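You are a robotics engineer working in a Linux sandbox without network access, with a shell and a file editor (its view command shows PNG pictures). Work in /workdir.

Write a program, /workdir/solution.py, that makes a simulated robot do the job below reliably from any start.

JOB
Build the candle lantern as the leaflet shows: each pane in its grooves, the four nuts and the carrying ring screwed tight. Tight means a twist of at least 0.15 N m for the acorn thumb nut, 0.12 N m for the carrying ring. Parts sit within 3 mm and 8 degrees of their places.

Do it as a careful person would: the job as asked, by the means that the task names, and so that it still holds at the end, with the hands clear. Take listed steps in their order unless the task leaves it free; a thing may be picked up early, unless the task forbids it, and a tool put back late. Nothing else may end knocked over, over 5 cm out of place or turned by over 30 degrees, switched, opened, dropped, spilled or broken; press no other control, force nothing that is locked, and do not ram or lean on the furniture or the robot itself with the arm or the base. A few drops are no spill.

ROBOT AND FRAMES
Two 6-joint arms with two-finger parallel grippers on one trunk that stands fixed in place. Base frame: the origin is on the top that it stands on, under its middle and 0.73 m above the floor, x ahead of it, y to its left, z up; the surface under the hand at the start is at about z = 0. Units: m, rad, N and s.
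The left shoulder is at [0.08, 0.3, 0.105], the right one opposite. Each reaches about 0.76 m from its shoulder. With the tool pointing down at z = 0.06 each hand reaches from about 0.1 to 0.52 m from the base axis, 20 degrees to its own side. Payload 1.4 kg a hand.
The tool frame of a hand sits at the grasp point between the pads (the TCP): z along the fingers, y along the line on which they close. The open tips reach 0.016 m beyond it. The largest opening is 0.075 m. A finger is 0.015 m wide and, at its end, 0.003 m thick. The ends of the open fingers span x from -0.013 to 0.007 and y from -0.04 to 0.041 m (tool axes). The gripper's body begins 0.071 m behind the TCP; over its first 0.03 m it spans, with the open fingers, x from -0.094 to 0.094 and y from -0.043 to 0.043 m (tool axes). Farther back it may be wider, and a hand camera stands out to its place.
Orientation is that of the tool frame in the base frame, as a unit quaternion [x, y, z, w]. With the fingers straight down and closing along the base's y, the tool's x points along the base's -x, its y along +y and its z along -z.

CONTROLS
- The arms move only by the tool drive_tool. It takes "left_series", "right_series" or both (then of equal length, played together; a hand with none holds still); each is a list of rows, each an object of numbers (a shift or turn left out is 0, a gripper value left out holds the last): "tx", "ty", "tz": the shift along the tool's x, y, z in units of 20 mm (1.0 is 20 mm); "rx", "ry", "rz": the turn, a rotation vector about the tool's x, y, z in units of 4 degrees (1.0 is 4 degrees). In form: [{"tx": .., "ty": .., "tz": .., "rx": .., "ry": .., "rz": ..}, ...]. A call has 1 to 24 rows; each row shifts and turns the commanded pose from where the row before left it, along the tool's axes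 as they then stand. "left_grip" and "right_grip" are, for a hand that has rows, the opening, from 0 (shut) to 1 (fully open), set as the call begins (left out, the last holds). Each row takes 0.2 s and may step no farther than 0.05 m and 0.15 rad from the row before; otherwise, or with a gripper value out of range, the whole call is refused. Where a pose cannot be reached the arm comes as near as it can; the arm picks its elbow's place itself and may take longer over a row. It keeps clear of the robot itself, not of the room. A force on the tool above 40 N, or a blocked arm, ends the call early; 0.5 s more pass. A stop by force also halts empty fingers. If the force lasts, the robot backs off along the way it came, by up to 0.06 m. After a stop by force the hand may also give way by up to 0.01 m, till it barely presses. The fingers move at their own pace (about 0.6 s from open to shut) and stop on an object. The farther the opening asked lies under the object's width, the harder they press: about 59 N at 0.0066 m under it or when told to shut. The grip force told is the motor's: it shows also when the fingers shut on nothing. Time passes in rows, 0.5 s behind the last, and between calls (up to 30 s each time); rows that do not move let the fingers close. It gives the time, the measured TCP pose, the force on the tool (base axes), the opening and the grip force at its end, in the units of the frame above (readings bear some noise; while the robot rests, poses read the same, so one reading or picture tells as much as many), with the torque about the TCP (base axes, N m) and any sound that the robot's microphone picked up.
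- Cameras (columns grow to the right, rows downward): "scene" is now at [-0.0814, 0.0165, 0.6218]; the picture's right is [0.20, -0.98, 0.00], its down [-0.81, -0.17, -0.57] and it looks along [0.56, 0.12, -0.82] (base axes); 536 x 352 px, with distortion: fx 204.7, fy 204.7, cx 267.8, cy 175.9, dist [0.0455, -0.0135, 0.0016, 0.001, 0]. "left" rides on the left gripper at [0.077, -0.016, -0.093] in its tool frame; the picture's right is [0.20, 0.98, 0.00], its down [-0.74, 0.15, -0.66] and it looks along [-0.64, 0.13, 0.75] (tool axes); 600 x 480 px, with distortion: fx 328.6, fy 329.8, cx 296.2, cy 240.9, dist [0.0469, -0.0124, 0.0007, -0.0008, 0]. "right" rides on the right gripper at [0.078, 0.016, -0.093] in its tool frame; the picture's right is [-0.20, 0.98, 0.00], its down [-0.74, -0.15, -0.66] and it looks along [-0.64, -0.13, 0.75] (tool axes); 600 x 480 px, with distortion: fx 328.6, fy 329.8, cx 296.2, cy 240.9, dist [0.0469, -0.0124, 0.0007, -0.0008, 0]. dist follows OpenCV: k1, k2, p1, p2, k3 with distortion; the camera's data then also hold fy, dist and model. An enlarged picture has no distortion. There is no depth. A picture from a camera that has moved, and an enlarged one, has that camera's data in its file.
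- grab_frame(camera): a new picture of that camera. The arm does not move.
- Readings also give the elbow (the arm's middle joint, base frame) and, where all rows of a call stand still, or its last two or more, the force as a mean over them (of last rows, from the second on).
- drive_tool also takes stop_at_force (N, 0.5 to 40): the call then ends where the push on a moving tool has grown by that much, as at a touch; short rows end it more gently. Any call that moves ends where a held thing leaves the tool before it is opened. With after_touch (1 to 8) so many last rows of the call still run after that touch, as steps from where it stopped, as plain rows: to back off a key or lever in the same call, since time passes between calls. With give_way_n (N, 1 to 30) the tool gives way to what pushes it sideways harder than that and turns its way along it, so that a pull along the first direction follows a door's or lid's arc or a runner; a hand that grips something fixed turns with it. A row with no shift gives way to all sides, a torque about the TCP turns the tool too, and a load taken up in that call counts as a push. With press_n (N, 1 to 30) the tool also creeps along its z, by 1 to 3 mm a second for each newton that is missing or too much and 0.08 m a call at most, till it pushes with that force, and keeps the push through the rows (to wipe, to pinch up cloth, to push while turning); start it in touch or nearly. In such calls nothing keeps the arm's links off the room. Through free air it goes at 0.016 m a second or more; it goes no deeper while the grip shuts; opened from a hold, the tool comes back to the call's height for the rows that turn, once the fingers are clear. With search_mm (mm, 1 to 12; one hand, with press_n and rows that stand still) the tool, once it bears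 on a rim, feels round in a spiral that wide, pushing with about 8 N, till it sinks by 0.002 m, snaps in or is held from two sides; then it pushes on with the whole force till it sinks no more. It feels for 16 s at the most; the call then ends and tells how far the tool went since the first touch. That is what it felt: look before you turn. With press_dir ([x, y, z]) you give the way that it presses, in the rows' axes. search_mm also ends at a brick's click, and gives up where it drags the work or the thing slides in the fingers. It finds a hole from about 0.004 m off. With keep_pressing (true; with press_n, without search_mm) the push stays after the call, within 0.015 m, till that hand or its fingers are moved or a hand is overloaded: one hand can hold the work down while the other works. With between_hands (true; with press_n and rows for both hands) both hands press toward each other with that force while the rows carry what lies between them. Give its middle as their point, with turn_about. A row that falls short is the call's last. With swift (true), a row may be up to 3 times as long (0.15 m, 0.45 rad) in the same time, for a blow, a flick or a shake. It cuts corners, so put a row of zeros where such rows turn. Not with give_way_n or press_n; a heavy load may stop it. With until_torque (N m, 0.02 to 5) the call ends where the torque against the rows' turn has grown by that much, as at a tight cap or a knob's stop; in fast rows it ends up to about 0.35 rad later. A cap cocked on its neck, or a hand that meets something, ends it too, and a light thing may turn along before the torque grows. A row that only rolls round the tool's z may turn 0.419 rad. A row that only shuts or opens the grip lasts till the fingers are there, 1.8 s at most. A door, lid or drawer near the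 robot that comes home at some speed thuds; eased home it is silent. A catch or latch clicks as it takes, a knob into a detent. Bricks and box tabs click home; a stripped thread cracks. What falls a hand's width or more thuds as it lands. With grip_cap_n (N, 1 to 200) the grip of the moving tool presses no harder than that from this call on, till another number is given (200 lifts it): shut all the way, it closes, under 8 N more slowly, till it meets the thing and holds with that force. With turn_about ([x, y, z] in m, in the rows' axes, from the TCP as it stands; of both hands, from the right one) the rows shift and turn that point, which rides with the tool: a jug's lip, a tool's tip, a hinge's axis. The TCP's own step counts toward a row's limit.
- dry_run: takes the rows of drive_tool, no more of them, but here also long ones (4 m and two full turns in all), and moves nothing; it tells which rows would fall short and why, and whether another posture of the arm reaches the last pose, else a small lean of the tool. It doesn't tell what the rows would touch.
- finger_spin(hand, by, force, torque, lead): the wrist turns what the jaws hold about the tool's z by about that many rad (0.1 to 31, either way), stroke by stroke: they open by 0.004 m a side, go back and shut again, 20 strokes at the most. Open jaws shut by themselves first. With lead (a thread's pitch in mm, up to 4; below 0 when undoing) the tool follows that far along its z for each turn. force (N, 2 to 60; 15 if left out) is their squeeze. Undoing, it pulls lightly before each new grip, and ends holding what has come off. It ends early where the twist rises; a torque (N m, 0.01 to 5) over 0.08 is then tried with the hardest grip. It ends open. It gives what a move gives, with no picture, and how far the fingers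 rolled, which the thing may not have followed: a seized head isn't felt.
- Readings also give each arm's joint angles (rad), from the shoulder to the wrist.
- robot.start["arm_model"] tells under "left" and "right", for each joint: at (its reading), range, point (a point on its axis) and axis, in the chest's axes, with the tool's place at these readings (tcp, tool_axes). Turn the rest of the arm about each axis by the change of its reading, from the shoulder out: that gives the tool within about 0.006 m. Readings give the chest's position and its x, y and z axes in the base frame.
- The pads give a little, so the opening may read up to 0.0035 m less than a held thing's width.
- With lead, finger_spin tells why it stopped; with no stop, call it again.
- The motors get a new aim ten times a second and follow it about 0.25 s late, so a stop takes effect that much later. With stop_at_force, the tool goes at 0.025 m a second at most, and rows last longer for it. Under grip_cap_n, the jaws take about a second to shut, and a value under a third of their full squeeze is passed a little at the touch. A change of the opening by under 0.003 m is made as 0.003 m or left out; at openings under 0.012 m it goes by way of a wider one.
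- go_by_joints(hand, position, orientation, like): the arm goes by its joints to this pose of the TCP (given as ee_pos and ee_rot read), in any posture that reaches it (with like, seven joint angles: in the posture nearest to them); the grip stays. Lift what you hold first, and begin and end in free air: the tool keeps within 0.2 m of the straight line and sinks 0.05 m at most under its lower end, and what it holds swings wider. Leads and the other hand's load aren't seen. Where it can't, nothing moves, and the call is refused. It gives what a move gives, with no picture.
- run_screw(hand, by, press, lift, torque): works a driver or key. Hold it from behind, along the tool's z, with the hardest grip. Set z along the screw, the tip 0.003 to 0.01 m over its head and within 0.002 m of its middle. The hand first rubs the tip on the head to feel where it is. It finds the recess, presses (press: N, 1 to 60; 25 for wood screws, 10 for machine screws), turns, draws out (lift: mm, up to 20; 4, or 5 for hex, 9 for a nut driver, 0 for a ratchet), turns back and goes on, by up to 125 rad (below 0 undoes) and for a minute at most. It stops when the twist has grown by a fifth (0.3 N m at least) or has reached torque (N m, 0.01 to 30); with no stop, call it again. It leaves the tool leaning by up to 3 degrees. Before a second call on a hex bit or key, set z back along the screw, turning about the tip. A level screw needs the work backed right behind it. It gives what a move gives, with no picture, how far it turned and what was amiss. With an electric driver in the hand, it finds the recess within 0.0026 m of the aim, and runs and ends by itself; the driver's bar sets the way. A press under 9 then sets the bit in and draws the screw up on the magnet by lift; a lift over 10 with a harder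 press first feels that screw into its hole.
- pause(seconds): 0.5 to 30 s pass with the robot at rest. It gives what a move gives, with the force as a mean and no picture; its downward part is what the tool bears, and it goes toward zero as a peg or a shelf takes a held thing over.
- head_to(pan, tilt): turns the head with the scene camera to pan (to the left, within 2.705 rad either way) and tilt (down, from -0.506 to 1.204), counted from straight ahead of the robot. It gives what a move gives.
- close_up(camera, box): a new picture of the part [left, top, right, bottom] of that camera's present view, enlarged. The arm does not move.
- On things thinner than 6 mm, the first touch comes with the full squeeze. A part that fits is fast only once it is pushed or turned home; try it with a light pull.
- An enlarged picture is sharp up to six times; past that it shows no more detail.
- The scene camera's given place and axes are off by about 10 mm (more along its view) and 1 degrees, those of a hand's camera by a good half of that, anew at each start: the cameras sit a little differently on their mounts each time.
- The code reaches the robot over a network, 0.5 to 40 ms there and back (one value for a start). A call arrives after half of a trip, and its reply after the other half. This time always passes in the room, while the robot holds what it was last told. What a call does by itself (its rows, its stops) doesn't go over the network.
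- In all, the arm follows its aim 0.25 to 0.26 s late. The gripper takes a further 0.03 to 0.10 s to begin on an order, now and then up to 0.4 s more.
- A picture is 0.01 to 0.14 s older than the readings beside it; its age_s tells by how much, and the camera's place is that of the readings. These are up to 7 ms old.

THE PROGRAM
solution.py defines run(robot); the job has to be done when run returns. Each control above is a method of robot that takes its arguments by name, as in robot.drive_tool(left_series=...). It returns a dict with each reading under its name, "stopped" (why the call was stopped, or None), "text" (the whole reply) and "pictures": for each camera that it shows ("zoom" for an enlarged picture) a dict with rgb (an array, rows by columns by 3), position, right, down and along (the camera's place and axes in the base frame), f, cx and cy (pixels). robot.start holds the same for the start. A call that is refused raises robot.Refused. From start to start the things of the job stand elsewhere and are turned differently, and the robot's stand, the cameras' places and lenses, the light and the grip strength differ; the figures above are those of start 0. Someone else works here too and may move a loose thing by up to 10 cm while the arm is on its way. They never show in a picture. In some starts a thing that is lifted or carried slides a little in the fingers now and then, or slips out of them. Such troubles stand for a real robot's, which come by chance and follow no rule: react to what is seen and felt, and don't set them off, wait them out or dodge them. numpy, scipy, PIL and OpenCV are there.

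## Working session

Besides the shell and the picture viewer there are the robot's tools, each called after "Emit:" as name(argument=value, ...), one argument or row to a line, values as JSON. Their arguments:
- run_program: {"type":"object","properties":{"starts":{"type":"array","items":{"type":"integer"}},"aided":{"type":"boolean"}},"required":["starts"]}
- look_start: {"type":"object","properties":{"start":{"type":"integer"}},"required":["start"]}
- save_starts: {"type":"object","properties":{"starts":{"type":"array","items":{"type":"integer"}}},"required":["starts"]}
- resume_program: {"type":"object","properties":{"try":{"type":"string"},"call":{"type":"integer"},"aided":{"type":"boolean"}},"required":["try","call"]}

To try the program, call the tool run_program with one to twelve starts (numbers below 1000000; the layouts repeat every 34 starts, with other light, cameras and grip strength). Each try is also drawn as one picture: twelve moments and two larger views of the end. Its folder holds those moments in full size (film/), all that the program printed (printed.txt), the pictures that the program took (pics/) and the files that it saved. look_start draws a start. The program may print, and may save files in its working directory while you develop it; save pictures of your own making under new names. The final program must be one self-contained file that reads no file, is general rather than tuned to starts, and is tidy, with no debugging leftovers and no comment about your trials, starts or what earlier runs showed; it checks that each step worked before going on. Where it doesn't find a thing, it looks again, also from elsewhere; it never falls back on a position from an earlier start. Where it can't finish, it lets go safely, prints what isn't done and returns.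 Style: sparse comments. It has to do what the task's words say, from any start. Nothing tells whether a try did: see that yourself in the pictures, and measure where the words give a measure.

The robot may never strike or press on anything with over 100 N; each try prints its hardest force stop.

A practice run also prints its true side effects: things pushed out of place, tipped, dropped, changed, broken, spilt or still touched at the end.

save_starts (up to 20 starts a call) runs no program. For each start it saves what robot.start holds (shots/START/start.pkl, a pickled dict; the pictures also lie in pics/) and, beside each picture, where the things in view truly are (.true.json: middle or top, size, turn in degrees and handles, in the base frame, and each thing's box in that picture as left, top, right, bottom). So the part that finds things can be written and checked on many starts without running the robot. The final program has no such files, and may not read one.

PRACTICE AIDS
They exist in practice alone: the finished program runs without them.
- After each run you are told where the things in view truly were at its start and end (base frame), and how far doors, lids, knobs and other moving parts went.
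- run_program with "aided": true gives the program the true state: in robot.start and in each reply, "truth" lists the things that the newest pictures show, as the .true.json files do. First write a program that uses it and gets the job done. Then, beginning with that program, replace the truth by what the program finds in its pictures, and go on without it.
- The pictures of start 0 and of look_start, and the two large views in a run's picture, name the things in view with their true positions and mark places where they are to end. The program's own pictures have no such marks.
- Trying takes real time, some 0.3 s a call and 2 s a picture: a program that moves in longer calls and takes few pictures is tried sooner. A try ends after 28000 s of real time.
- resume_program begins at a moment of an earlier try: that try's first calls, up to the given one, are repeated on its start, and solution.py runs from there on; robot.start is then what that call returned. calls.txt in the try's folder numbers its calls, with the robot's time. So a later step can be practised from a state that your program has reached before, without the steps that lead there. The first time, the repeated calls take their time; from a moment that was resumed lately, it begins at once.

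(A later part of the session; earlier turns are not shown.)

```bash
cd /workdir; cat src/70_handle.py
```

```text
# ---------------------------------------------------------- handling parts

HOVER, NEAR = 0.045, 0.028
HAND_DOUBT = spread(0.8, 0.8, 0.8, 0.17, 0.17, 0.17)


class Hold:
    """The ways to hold one kind of part: poses of the tool in the part's frame. Spare grips serve where those fail."""

    def __init__(self, grips, symmetry, width, gap, force, play, spare=()):
        grips, spare = np.reshape(grips, (-1, 4, 4)), np.reshape(spare, (-1, 4, 4))
        self.grips, self.usual = np.r_[grips, spare], np.arange(len(grips) + len(spare)) < len(grips)
        self.symmetry = symmetry.reshape(-1, 4, 4)
        self.width, self.gap, self.force, self.play = np.multiply(width, MM), gap * MM, force, play

    def allows(self, ways, spare=False):
        """Which of these ways of the tool, one for each grip, point downward enough and close level."""
        _, slant, rise = np.moveaxis(ways[..., 0, Z, :3], -1, 0)
        level = (abs(slant) < np.where(self.usual, 0.15, 0.4)) | (self.width.min() < 0.005)
        return level & (-rise > np.cos(np.where(self.usual, 57 * DEG, 80 * DEG))) & (self.usual | spare)


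def pinch(heights, tilts, depth, offsets=(0,)):
    """Tool poses that put the point at each height of the part this far beyond the TCP (mm)."""
    height, tilt, offset = grid(heights, tilts, offsets)
    return shift(offset * MM, 0, height * MM) @ tool(0, tilt) @ shift(z=-depth * MM)


def hoop_pinch(tilts):
    return shift(z=HOOP_AT) @ pinch([0], tilts, 3) @ shift(0.004)


def skew_pinch(height, depth, skews, tilts=np.outer((1, -1), (58, 74, 90, 115)) * DEG):
    """Grips that are also askew to the part's axis; unless tilts are given, on a toppled part."""
    return (shift(z=height * MM) @ turn(X, np.array(skews) * DEG)[:, None] @ pinch([0], tilts, depth)).reshape(-1, 4, 4)


def either_end(length):
    return np.array([np.eye(4), shift(z=length) @ turn(X, PI)])


USUAL_PLAY = spread(1.5, 0.4, 1.5, 0.7, 2, 0.7)
INWARD = degrees(-50, -10, 10)
HOLDS = {
    "socket": Hold(pinch([30.5], degrees(0, 50, 5), 8), ROUND, 42, 52, 25, USUAL_PLAY, pinch([30.5], INWARD, 8)),
    "candle": Hold(pinch([54], degrees(0, 55, 5), 5), ROUND, 35, 46, 25, USUAL_PLAY,
                   np.r_[pinch([54], INWARD, 5), skew_pinch(46, 6, (0, 30, -30))]),
    "post": Hold(FOUR_WAYS[:, None] @ pinch([98, 113], degrees(-112, 112, 8), 10),
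                 turn(Z, PI / 4) @ either_end(POST_LENGTH) @ turn(Z, -PI / 4), 20, 32, 50, spread(1, 0.3, 1, 0.5, 1.5, 0.5)),
    "pane": Hold(pinch([100, 110], degrees(-50, 55, 5), 2, [0, 15]), TWO_WAYS[:, None] @ either_end(PANE_HEIGHT),
                 3, 18, 59, spread(1.5, 0.3, 1.5, 0.5, 1.5, 0.7),
                 np.r_[pinch([65, 80], degrees(-60, -40, 10), 2, [38]), pinch([55, 62], degrees(-70, -50, 10), 7, [41])]),
    "roof": Hold(ROUND[:6, None] @ pinch([59.5], degrees(0, 50, 5), 0), FOUR_WAYS, 40, 54, 59, spread(1.5, 0.4, 1.5, 0.7, 3, 0.7)),
    "nut": Hold(pinch([15], degrees(0, 50, 5), 7), ROUND, (22, 28), 32, 35, USUAL_PLAY,
                np.r_[pinch([15], INWARD[1:], 7), skew_pinch(14, 9.5, (0, 35, -35, 90)), skew_pinch(15, 7, (20, -20), degrees(0, 45, 15))]),
    "ring": Hold(FOUR_WAYS[:2, None] @ hoop_pinch(degrees(0, 55, 5)), TWO_WAYS, (9, 42), 56, 40, USUAL_PLAY,
                 np.r_[hoop_pinch(INWARD), pinch([53], degrees(-45, 45, 15), 5), turn(Z, PI / 2) @ skew_pinch(36, 11.5, (0,))]),
}
PASSED_BY_HAND = "post", "pane"
# A nut in a flat grip is set down on the rim of its foot, from where it rights itself.
TIPPED_NUT = toppled("nut", 16)[0]
SLANT_FORCE = 10


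class Slant:
    """Fingers that cannot line up with a pane meet it askew. As it is drawn up, it swings into line.

    It swings about an axis through a point; sweep is the length of finger that it crosses, and only some grips serve.
    """

    def __init__(self, point, axis, angles, sweep, grips):
        self.pivot, self.axis, self.angles, self.sweep, self.grips = shift(*point), axis, np.array(angles) * DEG, sweep, grips

    def poses(self, poses, angle):
        turns = from_twist(np.outer((angle, -angle), np.r_[0, 0, 0, self.axis]))
        return (poses @ self.pivot @ turns[:, None] @ inv(self.pivot)).reshape(-1, 4, 4)


STANDING_PANE = Slant((0, 0, 0.11), (1, 0, 0), (6, 12), 0.027, HOLDS["pane"].grips[:, Z, 3] >= 0.11)
LYING_PANE = Slant((0.041, 0, 0.058), tool(0, -60 * DEG)[:3, X], (40,), 0.015, HOLDS["pane"].grips[:, X, 3] > 0.044)


def slant_for(part):
    if part.name != "pane":
        return None
    return LYING_PANE if is_toppled(part) else STANDING_PANE if way_in(part) is above else None


def stacked(poses, top, step=0.015):
    """The poses on the way up from each pose."""
    return above(poses[..., None, :, :], np.linspace(0, top, int(top / step) + 2))


def backed(poses, distance):
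    return poses @ shift(z=-distance)


def tool_ways(name, poses, top, turns):
    """For each pose of a part and each grip, the tool's poses on the way up and through the turns."""
    tools = poses[:, None, None] @ turns @ HOLDS[name].grips[:, None]
    return stacked(tools, top, 0.025).reshape(tools.shape[:2] + (-1, 4, 4))


def righted(pose):
    return flat(*pose[:2, 3], yaw_of(pose)) if np.isclose(pose[Z, Z], TIPPED_NUT[Z, Z]) else pose


def opening(part, slant=0):
    extra = slant_for(part).sweep * np.tan(slant) if slant else 0.01 * is_toppled(part)
    return min(HOLDS[part.name].gap + extra, OPEN)


def way_in(part):
    """Fingers come down on a part, but along their own line to a pane that leans."""
    return backed if part.name == "pane" and abs(part.pose[Z, Y]) > 0.15 else above


def eased(arm, poses, below=0, share=1):
    """The tool poses, pitched outward about a point this far below them where the wrist is near its limit."""
    q = arm.joints(poses)
    pivot = flat(poses[..., 0, 3], poses[..., 1, 3], q[..., 0], poses[..., 2, 3] - below)
    return pivot @ turn(Y, -share * np.clip(1.1 * (q[..., 3] - 1.35), 0, 0.5)) @ inv(pivot) @ poses


def comfort(side, q):
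    """How comfortably the joints follow each way: below 0.2 not at all, 1 well."""
    score = np.minimum(slack(side, q).min(-1) / 0.3, 1.5)
    return np.where(abs(np.diff(q, axis=-2)).max((-1, -2), initial=0) > 1, -1, score)


class Choice:
    """For each grip of a part: how easy it is for an arm at the best of some poses, and that pose."""

    def __init__(self, arm, ease, poses):
        self.arm, self.ease, self.poses = arm, ease.max(0), poses[ease.argmax(0)]


def best_ease(choices):
    return max(choice.ease.max() for choice in choices)


def common_grip(firsts, lasts):
    """The ease, the choices and the grip with which one arm best does both."""
    plans = []
    for first, last in zip(firsts, lasts):
        ease = np.minimum(np.minimum(first.ease, last.ease), 1) + 0.05 * last.ease * (first.ease > 0.2)
        plans.append((ease.max(), first, last, ease.argmax()))
    return max(plans, key=first_of)


class Handler(Scout):
    """Picks parts up, passes them on and sets them down."""

    def ease(self, arm, ways, gap, ignore):
        """The comfort of each way, lowered where room is short or where a try has failed."""
        q = arm.joints(ways)
        score = comfort(arm.side, q)
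        good = score > 0.2
        score[~good] = 0
        if good.any():
            room = arm.clearance(q[good].reshape(-1, 6), self.obstacles(arm, ignore, False), gap, headroom=0.008)
            room = room.reshape(good.sum(), -1).min(1) / 0.012
            score[good] = 0.9 * np.minimum(score[good], room) + 0.05 * (score[good] + room)
        for goal in self.shunned:
            near = norm(norm((ways - goal) * (0.03, 0.03, 0.06, 1))).min(-1) < 0.03
            score[near] = np.minimum(score[near], np.clip(0.6 * score[near], 0.25, 0.6))
        return score

    def choices(self, part, poses, top=None, turns=STILL, slant=0):
        """The choice of each arm for lifting the part from these poses, or for keeping it upright up to the top."""
        hold, choices, fallen = HOLDS[part.name], [], part.name in self.lost or is_toppled(part)
        skew = abs(hold.grips[:, Z, Y])
        for arm in self.arms:
            ways = tool_ways(part.name, poses, top or HOVER, turns)
            if not top:
                ways[:, :, -1] = eased(arm, ways[:, :, -1])
            if not top and way_in(part) is backed:
                ways = np.concatenate([eased(arm, backed(ways[:, :, :1], HOVER)), backed(ways[:, :, :1], NEAR), ways], 2)
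            ease, allowed = np.zeros(ways.shape[:2]), hold.allows(ways, fallen or not (top or part.name == "pane"))
            ease[allowed] = self.ease(arm, ways[allowed], opening(part, slant), [part])
            ease = np.where(hold.usual, ease, np.minimum(ease, 0.25 + 0.15 * fallen + 0.1 * ease - 0.15 * skew))
            if slant:
                ease = np.minimum(ease, 0.55 + 0.05 * ease - 0.3 * min(slant, 0.3)) * slant_for(part).grips
            choices.append(Choice(arm, ease * ((skew < 0.1) | (not top)), poses))
        return choices

    def locate(self, arm, part, doubt):
        """Finds a part anew with the hand's camera; the doubt about its place is in mm."""
        points, holder = cloud_of([part]), self.other(arm)
        views = [arm.camera.look(around(points, 3 * doubt * MM))]
        free = {holder.grasp: HOLDS[part.name].play} if holder.load is part else {part: freedom(part, doubt, 3)}
        if holder.load is part and doubt > 3:
            views.append(holder.camera.look(points))
        fit = Fit(views, [[part]], {**free, arm.hand: doubt * HAND_DOUBT}, self.bodies())
        log("locate", part.name, fit.quality(part), *map(mmdeg, (fit.scales @ fit.x).reshape(-1, 6)), fit=fit)
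        # A post that lies shifted along its length still shows half of its outline in place.
        if fit.quality(part, view=views[0]) < (0.63 if part.name == "post" and part.parent is None else 0.55):
            fit.undo()
            raise Lost(part)
        arm.trust()
        return views[0]

    def reach(self, arm, goal, gap=None):
        """Travels to a tool pose, sending the other arm away if it is near."""
        other, self.goal = self.other(arm), goal
        if not other.load and norm(cloud_of(other.bodies) - goal[:3, 3]).min() < 0.3:
            self.park(other)
        self.travel(arm, arm.joints(goal), gap)

    def approach(self, arm, part, grip, gap, away=above):
        """Brings the open fingers around the part by sight; tells whether they got there."""
        self.reach(arm, eased(arm, away(part.pose @ grip, HOVER)), gap)
        for doubt in (4, 2):
            self.locate(arm, part, doubt)
            arm.settle(away(part.pose @ grip, NEAR), 0.0015)
        arm.glide(part.pose @ grip)
        log("near grip", mmdeg(to_twist(inv(part.pose @ grip) @ arm.hand.pose)))
        if norm((part.pose @ grip - arm.hand.pose)[:3, 3]) < 0.008:
            arm.settle(part.pose @ grip, 0.0012, 2)
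        log("at grip", mmdeg(to_twist(inv(part.pose @ grip) @ arm.hand.pose)))
        return norm((part.pose @ grip - arm.hand.pose)[:3, 3]) < 0.005

    def pick(self, arm, part, grip, away=above, slant=0):
        if not (self.approach(arm, part, grip, opening(part, slant), away) and self.close_on(arm, part, slant)):
            arm.grip(opening(part, slant))
            arm.glide(away(arm.commanded, HOVER))
            raise Lost(part, "was missed by the fingers")

    def close_on(self, arm, part, slant):
        hold = HOLDS[part.name]
        arm.grip(0, SLANT_FORCE if slant else hold.force)
        log("gripped", part.name, arm.gap * 1000, arm.squeeze, slant / DEG, arm.force)
        if arm.gap < 0.0008 or np.all(abs(arm.gap + 0.0015 - hold.width) > 0.0035 + 0.04 * slant):
            return False
        part.attach(arm.grasp)
        part.T = shift(y=-apply(part.T, part.shape.core)[Y]) @ part.T
        arm.load, arm.held_gap = part, min(arm.gap, hold.width.max())
        return True

    def let_go(self, arm):
        arm.grip(HOLDS[arm.unload().name].gap)

    def rise(self, arm, height, pace=0.4):
        """Goes straight up as far as the arm can, by this height at most."""
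        way = stacked(arm.commanded, height, 0.005)
        way = way[np.cumprod(slack(arm.side, arm.joints(inv(arm.fix) @ way) + arm.lag) > 0.03, dtype=bool)]
        if len(way) > 1:
            arm.follow(way, pace)

    def seize(self, choice, k, part):
        """Closes the k-th grip on a resting part; gives the fingers' slant."""
        hold = HOLDS[part.name]
        part.put(min(part.pose @ hold.symmetry, key=lambda pose: np.sum(abs(pose - choice.poses[k]))))
        lean = inv(part.pose) @ choice.poses[k]
        slant = round(norm(to_twist(lean)[3:]), 3)
        self.pick(choice.arm, part, lean @ hold.grips[k], way_in(part), slant)
        return slant

    def take(self, choice, k, part):
        """Picks up a resting part with the k-th grip, tilting it on the way up if the wrist needs that."""
        arm, hold = choice.arm, HOLDS[part.name]
        if arm.load is part:
            return arm
        slant = self.seize(choice, k, part)
        swing = (part.pose - arm.commanded @ inv(hold.grips[k]))[:3, 3] * (1, 1, 0) * (0 < slant < 0.3)
        heights = np.linspace(0, 0.14, 29)
        way = shift(*np.outer(swing, ramp(heights, 0.02, 0.05))) @ above(arm.commanded, heights)
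        way = eased(arm, way, arm.commanded[2, 3], ramp(heights, 0.026, HOVER))
        good = (self.ease(arm, way[:, None], arm.gap, ()) > 0.2) | (heights < 0.031)
        arm.follow(way[np.cumprod(good, dtype=bool)], 0.15 if slant else 0.4)
        if slant:
            part.T = inv(hold.grips[k])
            log("drawn", arm.gap * 1000, arm.squeeze, arm.force, good.sum())
            arm.grip(0, hold.force)
        if slant > 0.3:
            self.park(arm)
            self.regain(arm)
        return arm

    def free_spots(self, part, taken=np.zeros((0, 3))):
        """Places on the table where the part keeps well away from everything, and from these points."""
        spots = table_grid(0.025)
        spots = spots[(abs(spots[:, X] - 0.31) < 0.2) & (abs(spots[:, Y]) < 0.46)]
        others = [f for f in self.things if f is not part] + [self.mast] + [arm.pedestal for arm in self.arms]
        points = np.r_[cloud_of(others)[::3], taken]
        room = (cdist(spots[:, :2], points[:, :2]) - 0.3 * np.minimum(points[:, Z], 0.15)).min(1)
        size = norm((apply(part.pose, part.shape.corners) - centre(part))[:, :2]).max()
        return spots[room > min(size + 0.03, np.sort(room)[-10])]

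    def resting_poses(self, part, grip, spots):
        """Some poses in which a part can be set down with this grip."""
        if part.name == "pane":
            slots = empty_slots(self.loose("rack")[0], [f for f in self.loose("pane") if f is not part])
            return (slots[:, None] @ HOLDS["pane"].symmetry).reshape(-1, 4, 4)
        rests = [TIPPED_NUT if part.name == "nut" and -grip[Z, Z] < np.cos(47 * DEG) else RESTS[part.name][0]]
        rests += [T for T in TOPPLED.get(part.name, ()) if part.name in self.lost][:1]
        rests = [max(T @ ROUND, key=lambda rest: -(rest @ grip)[2, 2]) for T in rests]
        rests = [shift(*-apply(T, part.shape.core)[:2]) @ T for T in rests]
        x, y, _ = self.rng.choice(spots, 200).T
        return flat(x, y, self.rng.uniform(-PI, PI, len(x))) @ self.rng.choice(rests, len(x))

    def relocate(self, part, least=0.2, lasts=None, taken=np.zeros((0, 3))):
        """Moves a part to a free spot from where it can go on to one of the last choices, if that is easy enough."""
        hold, spots, options = HOLDS[part.name], self.free_spots(part, taken), []
        grips, places, enough = (8, 60, 0.4) if is_toppled(part) else (3, 8, 0.8)
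        for first in self.beginnings(part):
            for k in np.argsort(-first.ease)[:min(grips, np.sum(first.ease > least))]:
                poses = self.resting_poses(part, hold.grips[k], spots)
                ease = self.ease(first.arm, stacked(poses @ hold.grips[k], HOVER, 0.025), hold.gap, [part])
                rating = np.minimum(ease, min(first.ease[k], 1)) - 0.6 * norm((poses[:, :2, 3] - (0.3, 0)) * (1, 0.5))
                rating += 0.4 * poses[:, Z, Z] - 0.3 * poses[:, X, Z] * is_toppled(part)
                options += [(rating[i], first, k, poses[i]) for i in np.argsort(-rating)[:places] if ease[i] > least]
        best, plan = least, None
        for _, first, k, pose in sorted(options, key=lambda option: -option[0])[:150]:
            onward = common_grip(self.choices(part, righted(pose) @ hold.symmetry), lasts)[0] if lasts else 1
            if onward > best:
                best, plan = onward, (first, k, pose)
            if plan and best > (enough * min(1, best_ease(lasts)) if lasts else 0):
                break
        log("relocate", part.name, best, plan and plan[2][:2, 3])
        if plan:
            first, k, pose = plan
            self.set_down(self.take(first, k, part), pose)
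        return plan is not None

    def set_down(self, arm, pose):
        part = arm.load
        self.reach(arm, self.hand_for(arm, above(pose, HOVER)))
        arm.settle(self.hand_for(arm, above(pose, 0.008)), 0.001)
        arm.glide(self.hand_for(arm, above(pose, -0.002)), 0.1)
        self.let_go(arm)
        part.put(righted(pose))
        self.rise(arm, HOVER)

    def lay_down(self, arm):
        """Lowers a held part onto any free spot, as flat as the arm can hold it there."""
        part, (x, y, _) = arm.load, self.rng.choice(self.free_spots(arm.load), 1500).T
        heading, tilt, roll = self.rng.uniform((-PI, 0, -2), (PI, 1.5, 2), (len(x), 3)).T
        poses = shift(x, y) @ tool(heading, tilt) @ turn(Z, roll) @ arm.grasp.T @ part.T
        poses = above(poses, -apply(poses, part.shape.corners)[..., Z].min(1))
        ease = self.ease(arm, stacked(self.hand_for(arm, poses), HOVER, 0.025), HOLDS[part.name].gap, [part])
        self.set_down(arm, poses[np.argmin(apply(poses, part.shape.core[None])[:, 0, Z] + (ease < 0.2))])

    def regain(self, arm):
        """Finds out how far a held part has turned in the fingers."""
        part, fits = arm.load, []
        views = [camera.look(around(cloud_of([part]), 0.04)) for camera in (self.head, arm.camera)]
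        for arm.grasp.T in arm.grasp.T @ turn(Y, np.array([0, 1, -1, 2, -2, 3, -3, 4, -4, 0]) * 14 * DEG):
            fits.append(Fit(views, [[part]], {arm.grasp: 4 * HOLDS[part.name].play, arm.hand: 2 * HAND_DOUBT}, self.bodies(), [1]))
            fits[-1].undo()
        fit = max(fits, key=lambda fit: min(fit.quality(part), fit.quality(part, view=views[0]) + 0.2))
        if fit.quality(part) > max(0.55, fits[0].quality(part) + 0.05) or fit.quality(part) > 0.7:
            fit.move(fit.x)
            fit.undo(arm.hand)
        log("regain", part.name, np.array([[f.quality(part, view=v) for f in fits] for v in views]), mmdeg(to_twist(arm.grasp.T)), fit=fit, views=views)

    def meeting(self, giver, part, grip, wishes):
        """The best way to pass on a part held with this grip: rating, giver's pose, symmetry and taker's grip."""
        taker, hold = self.other(giver), HOLDS[part.name]
        way, k = grid(np.arange(len(hold.symmetry)), np.flatnonzero(wishes > 0.2))
        grips = inv(grip) @ hold.symmetry[way] @ hold.grips[k]
        points = np.vstack([apply(T, shape.cloud) for T, shape, _ in gripper(giver.side, np.eye(4), hold.gap)])
        ways = [grips] + [T for d in (HOVER / 2, HOVER) for T in (backed(grips, d), shift(z=d) @ grips)]
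        room = np.min([shape.nearest(T, points) for hands in ways for T, shape, _ in gripper(taker.side, hands, hold.gap)], 0)
        worth = np.minimum(np.minimum(wishes[k], 1), (room - 0.006) / 0.012)
        best = np.argsort(-worth - 0.2 * self.rng.random(len(k)))[:min(30, np.sum(worth > 0.2))]
        x, y, z, pitch, yaw, roll = self.rng.uniform((0.22, -0.15, 0.2, 0.6, -1.2, -1.7), (0.48, 0.15, 0.42, 2.9, 1.2, 1.7), (1200, 6)).T
        hands = flat(x, y, np.arctan2(y - 0.3 * giver.side, x - 0.06), z) @ turn(Y, pitch) @ turn(X, yaw) @ turn(Z, roll)
        ease = np.minimum(*(slack(giver.side, giver.joints(backed(hands, d))) for d in (0, HOVER))) / 0.3
        hands, ease = hands[ease > 0.5], ease[ease > 0.5, None]
        for d in (0, HOVER):
            ease = np.minimum(ease, slack(taker.side, joints_for(taker.side, backed(hands[:, None] @ grips[best], d))) / 0.4)
        rating = np.minimum(ease, worth[best]) + 0.1 * (np.minimum(ease, 1.5) + worth[best] - 2)
        things = cloud_of([f for f in self.things if f is not part] + [self.mast])
        for i, j in zip(*np.unravel_index(np.argsort(-rating, None)[:min(40, np.sum(rating > 0.15))], rating.shape)):
            q = giver.joints(backed(hands[i], np.array([0, HOVER])))
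            links = np.vstack([apply(giver.frames(q[0])[n], shape.cloud) for n, shape in ARM_LINKS.items()])
            others = taker.joints(backed(hands[i] @ grips[best[j]], np.array([0, HOVER])))
            if (giver.clearance(q, things, hold.gap, (part.shape, inv(grip))).min() > 0.02
                    and taker.clearance(others, np.r_[things, links], hold.gap).min() > 0.02):
                return rating[i, j], hands[i], hold.symmetry[way[best[j]]], k[best[j]]
        return 0, None, None, None

    def passes(self, part, firsts, lasts):
        """The best plan with one or two hand-overs: rating, first choice and grip, meetings and last choice."""
        hold, best = HOLDS[part.name], (0,)
        outward = np.clip(-hold.grips[:, 2, 2] / 0.7, 0, 1) * hold.usual
        tries = [(min(a.ease[k], b.ease.max(), 1) * (0.5 if a.arm is b.arm else 1), a, k, b)
                 for a in firsts for b in lasts for k in np.flatnonzero(a.ease > 0.2)]
        tries.sort(key=lambda t: -t[0] - 0.3 * outward[t[2]] - 3 * hold.grips[t[2], 2, 3])
        for limit, first, k, last in tries[:30]:
            if 0.75 * limit < best[0]:
                continue
            arm, grip, meetings = first.arm, k, []
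            for wishes in [outward, last.ease][first.arm is not last.arm:]:
                rating, *meeting, grip = self.meeting(arm, part, hold.grips[grip], wishes)
                limit, arm = min(limit, rating), self.other(arm)
                if limit <= best[0]:
                    break
                meetings.append((*meeting, grip))
            else:
                best = limit, first, k, meetings, last
        return best

    def hand_over(self, giver, hand, way, k):
        taker, part = self.other(giver), giver.load
        self.reach(giver, hand)
        part.T = part.T @ way
        self.pick(taker, part, HOLDS[part.name].grips[k], backed)
        self.let_go(giver)
        giver.glide(backed(giver.commanded, HOVER), 0.5)
        return taker

    def beginnings(self, part):
        """The choice of each arm for picking the part up; a part that is in hand stays as it is."""
        hold = HOLDS[part.name]
        if part.parent not in [arm.grasp for arm in self.arms]:
            poses, slant = part.pose @ hold.symmetry, slant_for(part)
            options = [self.choices(part, poses)] if slant is not LYING_PANE else []
            for angle in slant.angles if slant else ():
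                if options and best_ease(options[-1]) > 0.33:
                    break
                options.append(self.choices(part, slant.poses(poses, angle), slant=angle))
            return max(options, key=best_ease)
        off = norm(to_twist(part.parent.T @ part.T @ hold.symmetry[:, None] @ hold.grips) * REACH)
        way = off.min(1).argmin()
        part.T, part.parent.T = part.parent.T @ part.T @ hold.symmetry[way], np.eye(4)
        return [Choice(arm, 1.0 * (off[[way]] == off.min()) * (arm.load is part), STILL) for arm in self.arms]

    def fetch(self, part, seats, top, turns=STILL):
        """Brings the part to this height over one of its seats, which are given in the base's frame."""
        self.examine(part)
        firsts = self.beginnings(part)
        lasts = self.choices(part, self.base.pose @ seats, top, turns)
        ease, first, last, k = common_grip(firsts, lasts)
        possible = min(best_ease(firsts), best_ease(lasts))
        log("plan", part.name, ease, first.arm.name, [c.ease.max().round(2) for c in firsts + lasts])
        meetings = []
        awkward = ease < np.clip(0.5 * possible, 0.2, 0.5)
        if awkward and part.name in PASSED_BY_HAND:
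            plan = self.passes(part, firsts, lasts)
            log("passes", plan[0])
            if plan[0] > max(ease, 0):
                ease, first, k, meetings, last = plan
        elif awkward and self.relocate(part, max(1.3 * ease, 0.2), lasts):
            return self.fetch(part, seats, top, turns)
        if ease < 0.2:
            self.relocate(part)
            raise Lost(part, "cannot be brought to its place")
        arm = self.take(first, k, part)
        for hand, way, k in meetings:
            arm = self.hand_over(arm, hand, way, k)
        seat = inv(self.base.pose) @ last.poses[k]
        self.reach(arm, self.hand_for(arm, self.base.pose @ above(seat, top)))
        return arm, seat

    def hand_for(self, arm, pose):
        """The tool pose that puts the held part at this pose."""
        return pose @ inv(arm.grasp.T @ arm.load.T)
```

```bash
cd /workdir; cat src/80_job.py; cut -c1-220 runs/051_start27/log.txt | sed -n 20,140p | grep -v 'rack seen'
```

```text
# ------------------------------------------------------------------ the job

class Builder(Arranger):
    def __init__(self, robot):
        super().__init__(robot)
        self.tight = []

    @property
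    def troubles(self):
        return Trouble, ValueError, self.robot.Refused

    def held(self):
        return [arm.load for arm in self.arms if arm.load]

    def find_grooves(self, post):
        """Looks at two faces of a lying post and turns its frame so that the grooves lie on +x and +y."""
        view = self.locate(self.peer(centre(post), post.pose[:3, Z]), post, 4)
        eye = unit(apply(inv(post.pose), view.frame.pose[:3, 3]) - post.shape.core)
        across, along = np.meshgrid(np.linspace(-0.008, 0.008, 33), np.linspace(0.02, 0.105, 30))
        face = np.stack([POST_HALF + 0 * across, across, along], -1)
        grooved = np.zeros(4)
        for k, T in enumerate(FOUR_WAYS):
            if T[:3, X] @ eye > 0.3:
                shade = np.log(np.median(view.sample(view.project(apply(post.pose @ T, face)))[..., 0], 0))
                steps = abs(shade[3:] - shade[:-3])
                grooved[k] = np.clip(np.log(steps[7:-7].max() / 0.25), -1, 1)
                log("groove", k, T[:3, X] @ eye, T[:3, X] @ post.pose[2, :3], steps[7:-7].max(), np.r_[steps[:5], steps[-5:]].max())
        if np.count_nonzero(grooved) < 2:
            raise Trouble("the grooves of a post cannot be seen")
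        post.T = post.T @ FOUR_WAYS[np.argmax(grooved + np.roll(grooved, -1) - np.roll(grooved, -2) - np.roll(grooved, -3))]
        post.shape = SHAPES["grooved post"]
        log("grooves", grooved)

    def next_part(self, name):
        parts = self.held() or self.loose(name) or self.search(name)
        part = max(parts, key=lambda part: best_ease(self.beginnings(part)) + (part.parent is None) - is_toppled(part)
                   + 0.3 * self.rng.random() * bool(self.shunned))
        if name == "post" and best_ease(self.beginnings(part)) < 0.2:
            self.rake(part)
        if part.shape is SHAPES["post"]:
            self.find_grooves(part)
        return part

    def build_in(self, name):
        part, step = self.next_part(name), STEPS[name]
        arm, seat = self.fetch(part, self.open_seats(name), step.top, step.turns)
        self.watching = False
        deep = step.top - step.entry > 0.05
        if name == "pane":
            seat = self.enter_grooves(arm, seat, step.entry, step.limit)
        else:
            if deep:
                self.line_up(arm, above(seat, step.top), 2, 0.001, 0.004)
            self.enter(arm, seat, step.entry, step.limit, step.depths)
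        if name in TURNING:
            self.start_thread(arm, seat)
        else:
            self.put_home(arm, seat)
        if deep:
            self.rise(arm, step.top - HOVER)

    def lift_clear(self):
        """Raises each hand that is at work on the table or in the lantern."""
        for arm in self.arms:
            if arm.squeeze > 2 and not arm.load:
                arm.grip(arm.gap + 0.01)
            points = cloud_of(arm.fingers + [arm.load] * bool(arm.load))
            lowest = points[:, Z].min()
            room = min([lowest] + [cdist(points, cloud_of([f])).min() for f in self.things if f not in self.held()])
            if room < 0.018 and lowest < ROD_TOP + 0.02:
                self.rise(arm, ROD_TOP + 0.02 - lowest, 0.25)

    def check_seat(self, part):
        """Looks whether a lost part sits in a seat, if it was in one or has dropped from over one."""
        dropped = part.parent is not self.base
        if dropped:
            part.put(above(part.pose, -cloud_of([part])[:, Z].min()))
            seats = self.open_seats(part.name)
            off = to_twist(inv(self.base.pose @ seats) @ part.pose)
            k = norm(off * (1, 1, 0, 0.02, 0.02, 0.02)).argmin()
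            if norm(off[k, :2]) > 0.02:
                return
            part.parent, part.T = self.base, seats[k]
        self.peer(apply(part.pose, part.shape.corners.max(0) * [0, 0, 1]))
        with contextlib.suppress(Lost):
            if not self.sits(part, part.T) and dropped:
                self.lost.pop(part.name).attach(None)

    def recover(self, trouble, afresh):
        """Gets the hands clear and looks at everything anew; to begin afresh, it first sets down what it holds."""
        self.lift_clear()
        if isinstance(trouble, Lost) and any(trouble.part in self.loose(name) + self.slack(name) for name in STEPS):
            self.check_seat(trouble.part)
        for arm in [arm for arm in self.arms if arm.load]:
            self.regain(arm)
        for part in self.held() * afresh:
            self.relocate(part)
            self.lost[part.name] = part
        self.survey()

    def persist(self, action, *arguments):
        """Tries an action several times, in varied ways and with a new look at everything after each trouble."""
        last, self.goal, self.shunned = None, None, []
        for attempt in range(8):
            try:
                if last:
                    self.recover(last, attempt % 3 == 0)
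                action(*arguments)
                log("done", action.__name__, done=self)
                return
            except self.troubles as trouble:
                log("TROUBLE", trouble, trouble=trouble)
                last = trouble
                self.shunned += [self.goal] * (self.goal is not None)
                if isinstance(trouble, Lost):
                    self.lost[trouble.part.name] = trouble.part
        raise last

    def slack(self, name):
        return [f for f in self.seated(name) if name in TURNING and f not in self.tight]

    def left_to_do(self, name):
        return COUNTS[name] - len(self.seated(name)) + len(self.slack(name))

    def advance(self, name):
        """Builds in one more part of this kind, or tightens one."""
        if self.slack(name):
            part = self.slack(name)[0]
            self.tighten(part)
            self.tight.append(part)
        elif self.left_to_do(name):
            self.build_in(name)

    def prepare(self):
        self.clear_the_view()
        self.persist(self.calibrate)

    def build(self):
        if not self.seated("socket"):
            self.persist(self.place_base, 0.5)
        for name in STEPS:
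            if name == "post" and not self.seated(name):
                self.persist(self.place_base, 0.3)
                self.persist(self.make_room, self.base.T[None])
            if name == "pane" and self.loose("rack"):
                self.persist(self.place_rack, self.loose("rack")[0].T)
            while self.left_to_do(name):
                self.persist(self.advance, name)
        for arm in self.arms:
            self.persist(self.park, arm)

    def put_away(self, arm):
        if arm.load and not self.relocate(arm.load):
            self.lay_down(arm)

    def give_up(self, trouble):
        """Sets down what the hands hold, takes them away and tells what is not done."""
        for arm, action in itertools.product(self.arms, (self.put_away, self.park)):
            with contextlib.suppress(*self.troubles):
                self.lift_clear()
                action(arm)
        left = [f"{self.left_to_do(name)} x {name}" for name in STEPS if self.left_to_do(name)]
        print(f"Stopped: {trouble}. Not done:", ", ".join(left) or "taking the hands away")


def run(robot):
    builder = Builder(robot)
    try:
        builder.prepare()
        builder.build()
    except builder.troubles as trouble:
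        builder.give_up(trouble)
[93 c69 296s cpu40] done calibrate so0 ca0 po0 pa0 ro0 nu0 ri0
[94 c69 296s cpu40] calibrated [0.09 0.12] 26.988
[95 c69 296s cpu40] site 0 [0.09 0.12] 26.988
[96 c69 297s cpu41] drag [0.21 0.18] -14.031 [] right 0.114
[97 c69 297s cpu41] room post 0.0
[98 c69 297s cpu41] relocate post 0.2 None
[99 c69 297s cpu41] room post 0.132
[100 c69 297s cpu41] relocate post 1 [0.33 0.34]
[101 c72 311s cpu41] locate post 0.899 [ 0.11 -0.   -1.54  0.02 -0.34 -0.01] [ 0.29  0.06 -1.69  0.58  0.74 -0.31]
[103 c74 314s cpu41] locate post 0.895 [ 0.66  0.   -0.65  0.   -0.04 -0.02] [ 0.35  0.42 -0.22  0.15  0.05 -0.11]
[105 c76 316s cpu41] near grip [-1.29  0.27 -1.47  0.16 -0.31 -0.12]
[108 c77 317s cpu41] at grip [-0.04 -0.87  0.28 -0.04  0.05  0.04]
[109 c78 319s cpu41] gripped post 19.8 54.6 0.0 [2.4 0.2 0.9]
[112 c85 337s cpu42] room post 0.93
[113 c85 337s cpu42] room post 0.962
[114 c85 337s cpu42] room roof 1.521
[115 c85 337s cpu42] room nut 0.312
[116 c85 337s cpu42] relocate nut 1 [0.35 0.07]
[117 c90 355s cpu44] locate nut 0.854 [ 0.4  -0.22 -0.    0.    0.   -1.03] [ 0.09  0.15 -0.29  0.03 -0.19 -0.09]
[119 c92 357s cpu44] locate nut 0.829 [ 0.04  0.95  0.    0.   -0.    0.46] [ 0.09 -0.61  0.07  0.06  0.02 -0.04]
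[121 c94 360s cpu44] near grip [ 0.1  -0.82 -0.58  0.1  -0.08  0.03]
[123 c94 360s cpu44] at grip [ 0.1  -0.82 -0.58  0.1  -0.08  0.03]
[124 c95 361s cpu44] gripped nut 21.2 31.5 0.0 [2.  3.2 0.8]
[128 c104 382s cpu44] room nut 1.127
[129 c104 383s cpu45] room nut 0.587
[130 c104 385s cpu45] relocate nut 1 [0.4  0.02]
[131 c109 404s cpu46] locate nut 0.868 [ 1.26  0.7  -0.   -0.01  0.02 -0.12] [ 0.65 -0.45 -0.92 -0.25 -0.7   0.04]
[133 c111 406s cpu46] locate nut 0.876 [-0.02 -0.25  0.    0.01  0.02  0.01] [ 0.04  0.16  0.25  0.07 -0.21 -0.01]
[135 c112 408s cpu46] near grip [ 0.07  0.28 -2.14  0.02 -0.15  0.06]
[138 c113 408s cpu46] at grip [ 0.54  0.24 -0.6   0.02 -0.15  0.06]
[139 c114 410s cpu46] gripped nut 21.1 30.5 0.0 [ 0.2  0.3 -0.2]
   !! 115 drive_tool stopped in row 8 (left hand): the held thing left the tool; the commanded pose is now the measured one []
[140 c115 413s cpu46] TROUBLE the nut slipped out of the fingers
[141 c126 428s cpu47] base False 0.671 [ 0.01  0.03 -0.    0.01 -0.02  0.  ]
[201 c126 440s cpu57] survey {'roof': 1, 'pane': 4, 'post': 4, 'socket': 1, 'candle': 1, 'ring': 1, 'nut': 3}
[202 c126 440s cpu57] site 0 [0.09 0.12] 26.992
[203 c126 440s cpu57] drag [0.22 0.16] 109.892 [] left 0.114
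[204 c126 440s cpu57] room post 0.0
[205 c126 440s cpu57] relocate post 0.2 None
[206 c126 440s cpu57] room post 1.011
[207 c126 441s cpu57] room post 1.006
[208 c126 441s cpu57] room post 0.962
[209 c126 441s cpu57] room roof 1.521
[210 c126 441s cpu57] room nut 1.176
[211 c126 441s cpu58] room nut 1.127
[212 c126 441s cpu58] room nut 1.107
[213 c126 441s cpu58] room ring 1.521
[214 c126 441s cpu58] room socket 1.368
[215 c126 442s cpu58] room candle 1.521
[216 c129 459s cpu58] locate base 0.904 [ 0.31 -0.56 -0.   -0.    0.   -0.04] [-0.25 -0.4  -0.12  0.01  0.15 -0.03]
[218 c131 461s cpu58] locate base 0.845 [-0.23  0.11  0.    0.01 -0.01 -0.25] [ 0.26  0.1   0.09 -0.1  -0.18  0.1 ]
[220 c133 463s cpu58] near grip [-1.17 -0.09 -0.47  0.11 -0.37  0.07]
[223 c134 464s cpu58] at grip [-0.03 -0.44  0.37  0.01  0.46 -0.14]
[224 c139 490s cpu58] dragged [-8.3  5.1  2.7] [  1.75 -11.17  -1.21   3.22   0.6    0.19]
[225 c151 506s cpu59] base False 0.36 [-4.73  5.2   0.   -0.01 -0.03  2.45]
[226 c151 511s cpu63] base True 0.762 [-9.92 24.16 -0.   -0.02 -0.05  7.46]
[287 c151 522s cpu74] survey {'roof': 1, 'pane': 4, 'post': 4, 'socket': 1, 'candle': 1, 'ring': 1, 'nut': 4}
[288 c151 522s cpu74] site 0 [0.2  0.14] 117.349
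[289 c151 523s cpu75] done place_base so0 ca0 po0 pa0 ro0 nu0 ri0
[290 c151 523s cpu75] plan socket 0.0 left [1.37, 0.0, 0.56, 0.59]
[291 c151 524s cpu75] relocate socket 0.621 [ 0.25 -0.21]
[292 c154 545s cpu75] locate socket 0.95 [ 1.04  0.81  0.   -0.   -0.01  0.36] [ 1.39 -0.52  0.46  0.04  0.29 -0.01]
[296 c158 548s cpu75] locate socket 0.96 [-0.19 -0.43 -0.   -0.   -0.01 -0.21] [-0.28  0.27 -0.1  -0.03  0.07  0.02]
[298 c160 550s cpu75] near grip [-1.31  0.74 -0.25 -0.12  0.03 -0.06]
[301 c161 551s cpu75] at grip [ 0.59  0.13  0.19 -0.07  0.28  0.03]
[302 c162 552s cpu75] gripped socket 41.4 22.9 0.0 [1.3 0.1 0.7]
[306 c172 579s cpu76] plan socket 0.621 right [1.52, 1.52, 0.56, 0.59]
[307 c176 594s cpu76] locate socket 0.914 [ 1.68 -0.8   0.   -0.01 -0.01 -0.01] [ 1.03  0.51 -0.36 -0.34  0.31  0.2 ]
[310 c179 598s cpu76] locate socket 0.932 [0.   0.08 0.   0.01 0.   0.01] [ 0.16 -0.05  0.27  0.06 -0.06 -0.04]
[312 c180 599s cpu77] near grip [-0.05 -0.2  -1.51 -0.03 -0.03  0.04]
[314 c180 599s cpu77] at grip [-0.05 -0.2  -1.51 -0.03 -0.03  0.04]
[315 c181 601s cpu77] gripped socket 42.7 21.7 0.0 [0.  1.6 0.1]
[317 c185 611s cpu77] inspect socket [0.89, 0.89, 0.82, 0.77] 0.253 [ 1.75  0.42  3.19  0.02 -0.14 -0.13] [-1.2  -0.42 -1.08  0.32 -0.27  0.12] [ 0.14  0.08 -0.01 -0.03  0.04 -0.06]
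[318 c185 611s cpu77] miss [-0.63  0.56 -2.64 -0.26  0.41 -0.41] [-2.6 -9.9 -9.2]
[320 c188 618s cpu78] inspect socket [0.59, 0.65, 0.88, 0.7] 0.322 [-0.33 -0.15  0.95  0.17  1.53 -0.06] [ 1.37 -0.04  1.37 -0.4   0.36 -0.13] [-0.24  0.21  0.01  0.01 -0.02  0.11]
[321 c188 618s cpu78] miss [-3.76 -0.05 -1.17  0.08  2.61 -0.17] [-0.7 -0.4 -0.2]
[324 c192 624s cpu78] inspect socket [0.63, 0.73, 0.88, 0.68] 0.334 [-0.23 -0.03  0.65  0.19 -0.15 -0.1 ] [0.93 0.34 0.77 0.08 0.07 0.07] [ 0.06 -0.15  0.   -0.   -0.01  0.1 ]
[325 c192 624s cpu79] miss [ 0.09  0.01 -1.11 -0.06  0.07 -0.15] [ 0.1  1.8 -3.8]
[326 c192 624s cpu79] peck -1.067 0.0
[327 c193 626s cpu79] miss [-0.39 -0.26  2.3  -0.05 -0.22 -0.2 ] [0.7 1.6 0. ]
[328 c194 629s cpu79] miss [ 0.77  0.29  1.43 -0.15 -0.41 -0.23] [1.2 0.4 0. ]
[329 c195 630s cpu79] miss [ 0.   -0.18  1.49 -0.2  -0.27 -0.24] [1.6 5.4 0.1]
[330 c196 631s cpu79] miss [ 0.3  -0.09  0.38 -0.23 -0.25 -0.14] [-0.9 -2.3 -4.6]
[331 c200 636s cpu79] sits socket 0.903 [ 0.16  0.07 -0.73  0.06  0.03 -0.06]
[332 c201 638s cpu79] done advance so1 ca0 po0 pa0 ro0 nu0 ri0
[333 c201 638s cpu80] plan candle 0.891 right [1.52, 1.52, 0.81, 0.85]
[334 c203 642s cpu80] locate candle 0.866 [-0.94  0.57  0.   -0.   -0.    0.03] [-0.14 -0.37  0.86  0.    0.03  0.  ]
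[337 c206 645s cpu80] locate candle 0.883 [-0.62 -0.46 -0.   -0.   -0.   -0.03] [-0.35  0.3   0.19 -0.06  0.01  0.04]
[339 c208 647s cpu80] near grip [-0.55 -0.46 -1.28  0.12 -0.05 -0.2 ]
[341 c208 647s cpu80] at grip [-0.55 -0.46 -1.28  0.12 -0.05 -0.2 ]
[342 c209 649s cpu80] gripped candle 34.0 27.2 0.0 [ 0.5 -0.8  0. ]
[344 c213 658s cpu80] inspect candle [0.83, 0.88, 0.88, 0.77] 0.424 [-0.47  0.48  0.49 -0.18  0.07  0.05] [-1.11 -0.4  -0.33  0.33  0.47  0.89] [-0.01  0.32  0.   -0.02 -0.01  0.08]
[345 c213 658s cpu80] miss [ 1.78  1.77  3.89  0.6   0.71 -0.74] [-1.4 -7.7 -6.6]
[347 c216 666s cpu81] inspect candle [0.82, 0.79, 0.79, 0.72] 0.323 [-0.15 -0.18  0.72  0.01 -0.2   0.06] [ 0.56 -0.86  1.34 -0.2  -0.36 -0.54] [ 0.03 -0.09  0.    0.03 -0.01 -0.05]
[348 c216 666s cpu81] miss [ 0.49 -1.05 -1.51 -0.04 -0.07  0.41] [1.6 5.6 1.2]
[353 c222 674s cpu82] inspect candle [0.75, 0.76, 0.85, 0.7] 0.25 [ 0.1   0.15 -0.36  0.07  0.   -0.07] [-0.22  0.11  0.19 -0.16  0.03 -0.13] [-0.11  0.03  0.01  0.02 -0.02  0.  ]
[354 c222 674s cpu82] miss [ 0.41  0.35 -1.32  0.04 -0.04  0.24] [0.7 4.8 1.6]
[355 c222 674s cpu82] peck -1.067 0.0
[356 c223 676s cpu82] miss [ 0.78 -0.82  0.35 -0.03 -0.25  0.12] [ 0.1  4.6 -0.1]
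[357 c224 677s cpu82] miss [ 0.61 -0.19  0.47  0.07 -0.3   0.15] [1.3 4.5 1.5]
[358 c225 679s cpu82] miss [ 0.81 -0.48  0.67  0.07 -0.3   0.15] [0.4 0.2 1.4]
[359 c226 681s cpu82] miss [ 0.41 -0.15  1.7   0.11 -0.45  0.16] [-0.5 -0.1  3.7]
[360 c227 683s cpu82] miss [ 0.52 -0.31  0.01  0.11 -0.45  0.16] [-1.6 -2.5  0.5]
[361 c231 687s cpu82] sits candle 0.807 [ 0.37  0.65 -0.19  0.18  0.14 -0.03]
[362 c232 689s cpu82] done advance so1 ca1 po0 pa0 ro0 nu0 ri0
[363 c232 689s cpu82] site 0 [0.2  0.14] 117.346
[364 c232 690s cpu83] done place_base so1 ca1 po0 pa0 ro0 nu0 ri0
[365 c232 690s cpu83] room post 0.0
[366 c232 690s cpu83] relocate post 0.2 None
```

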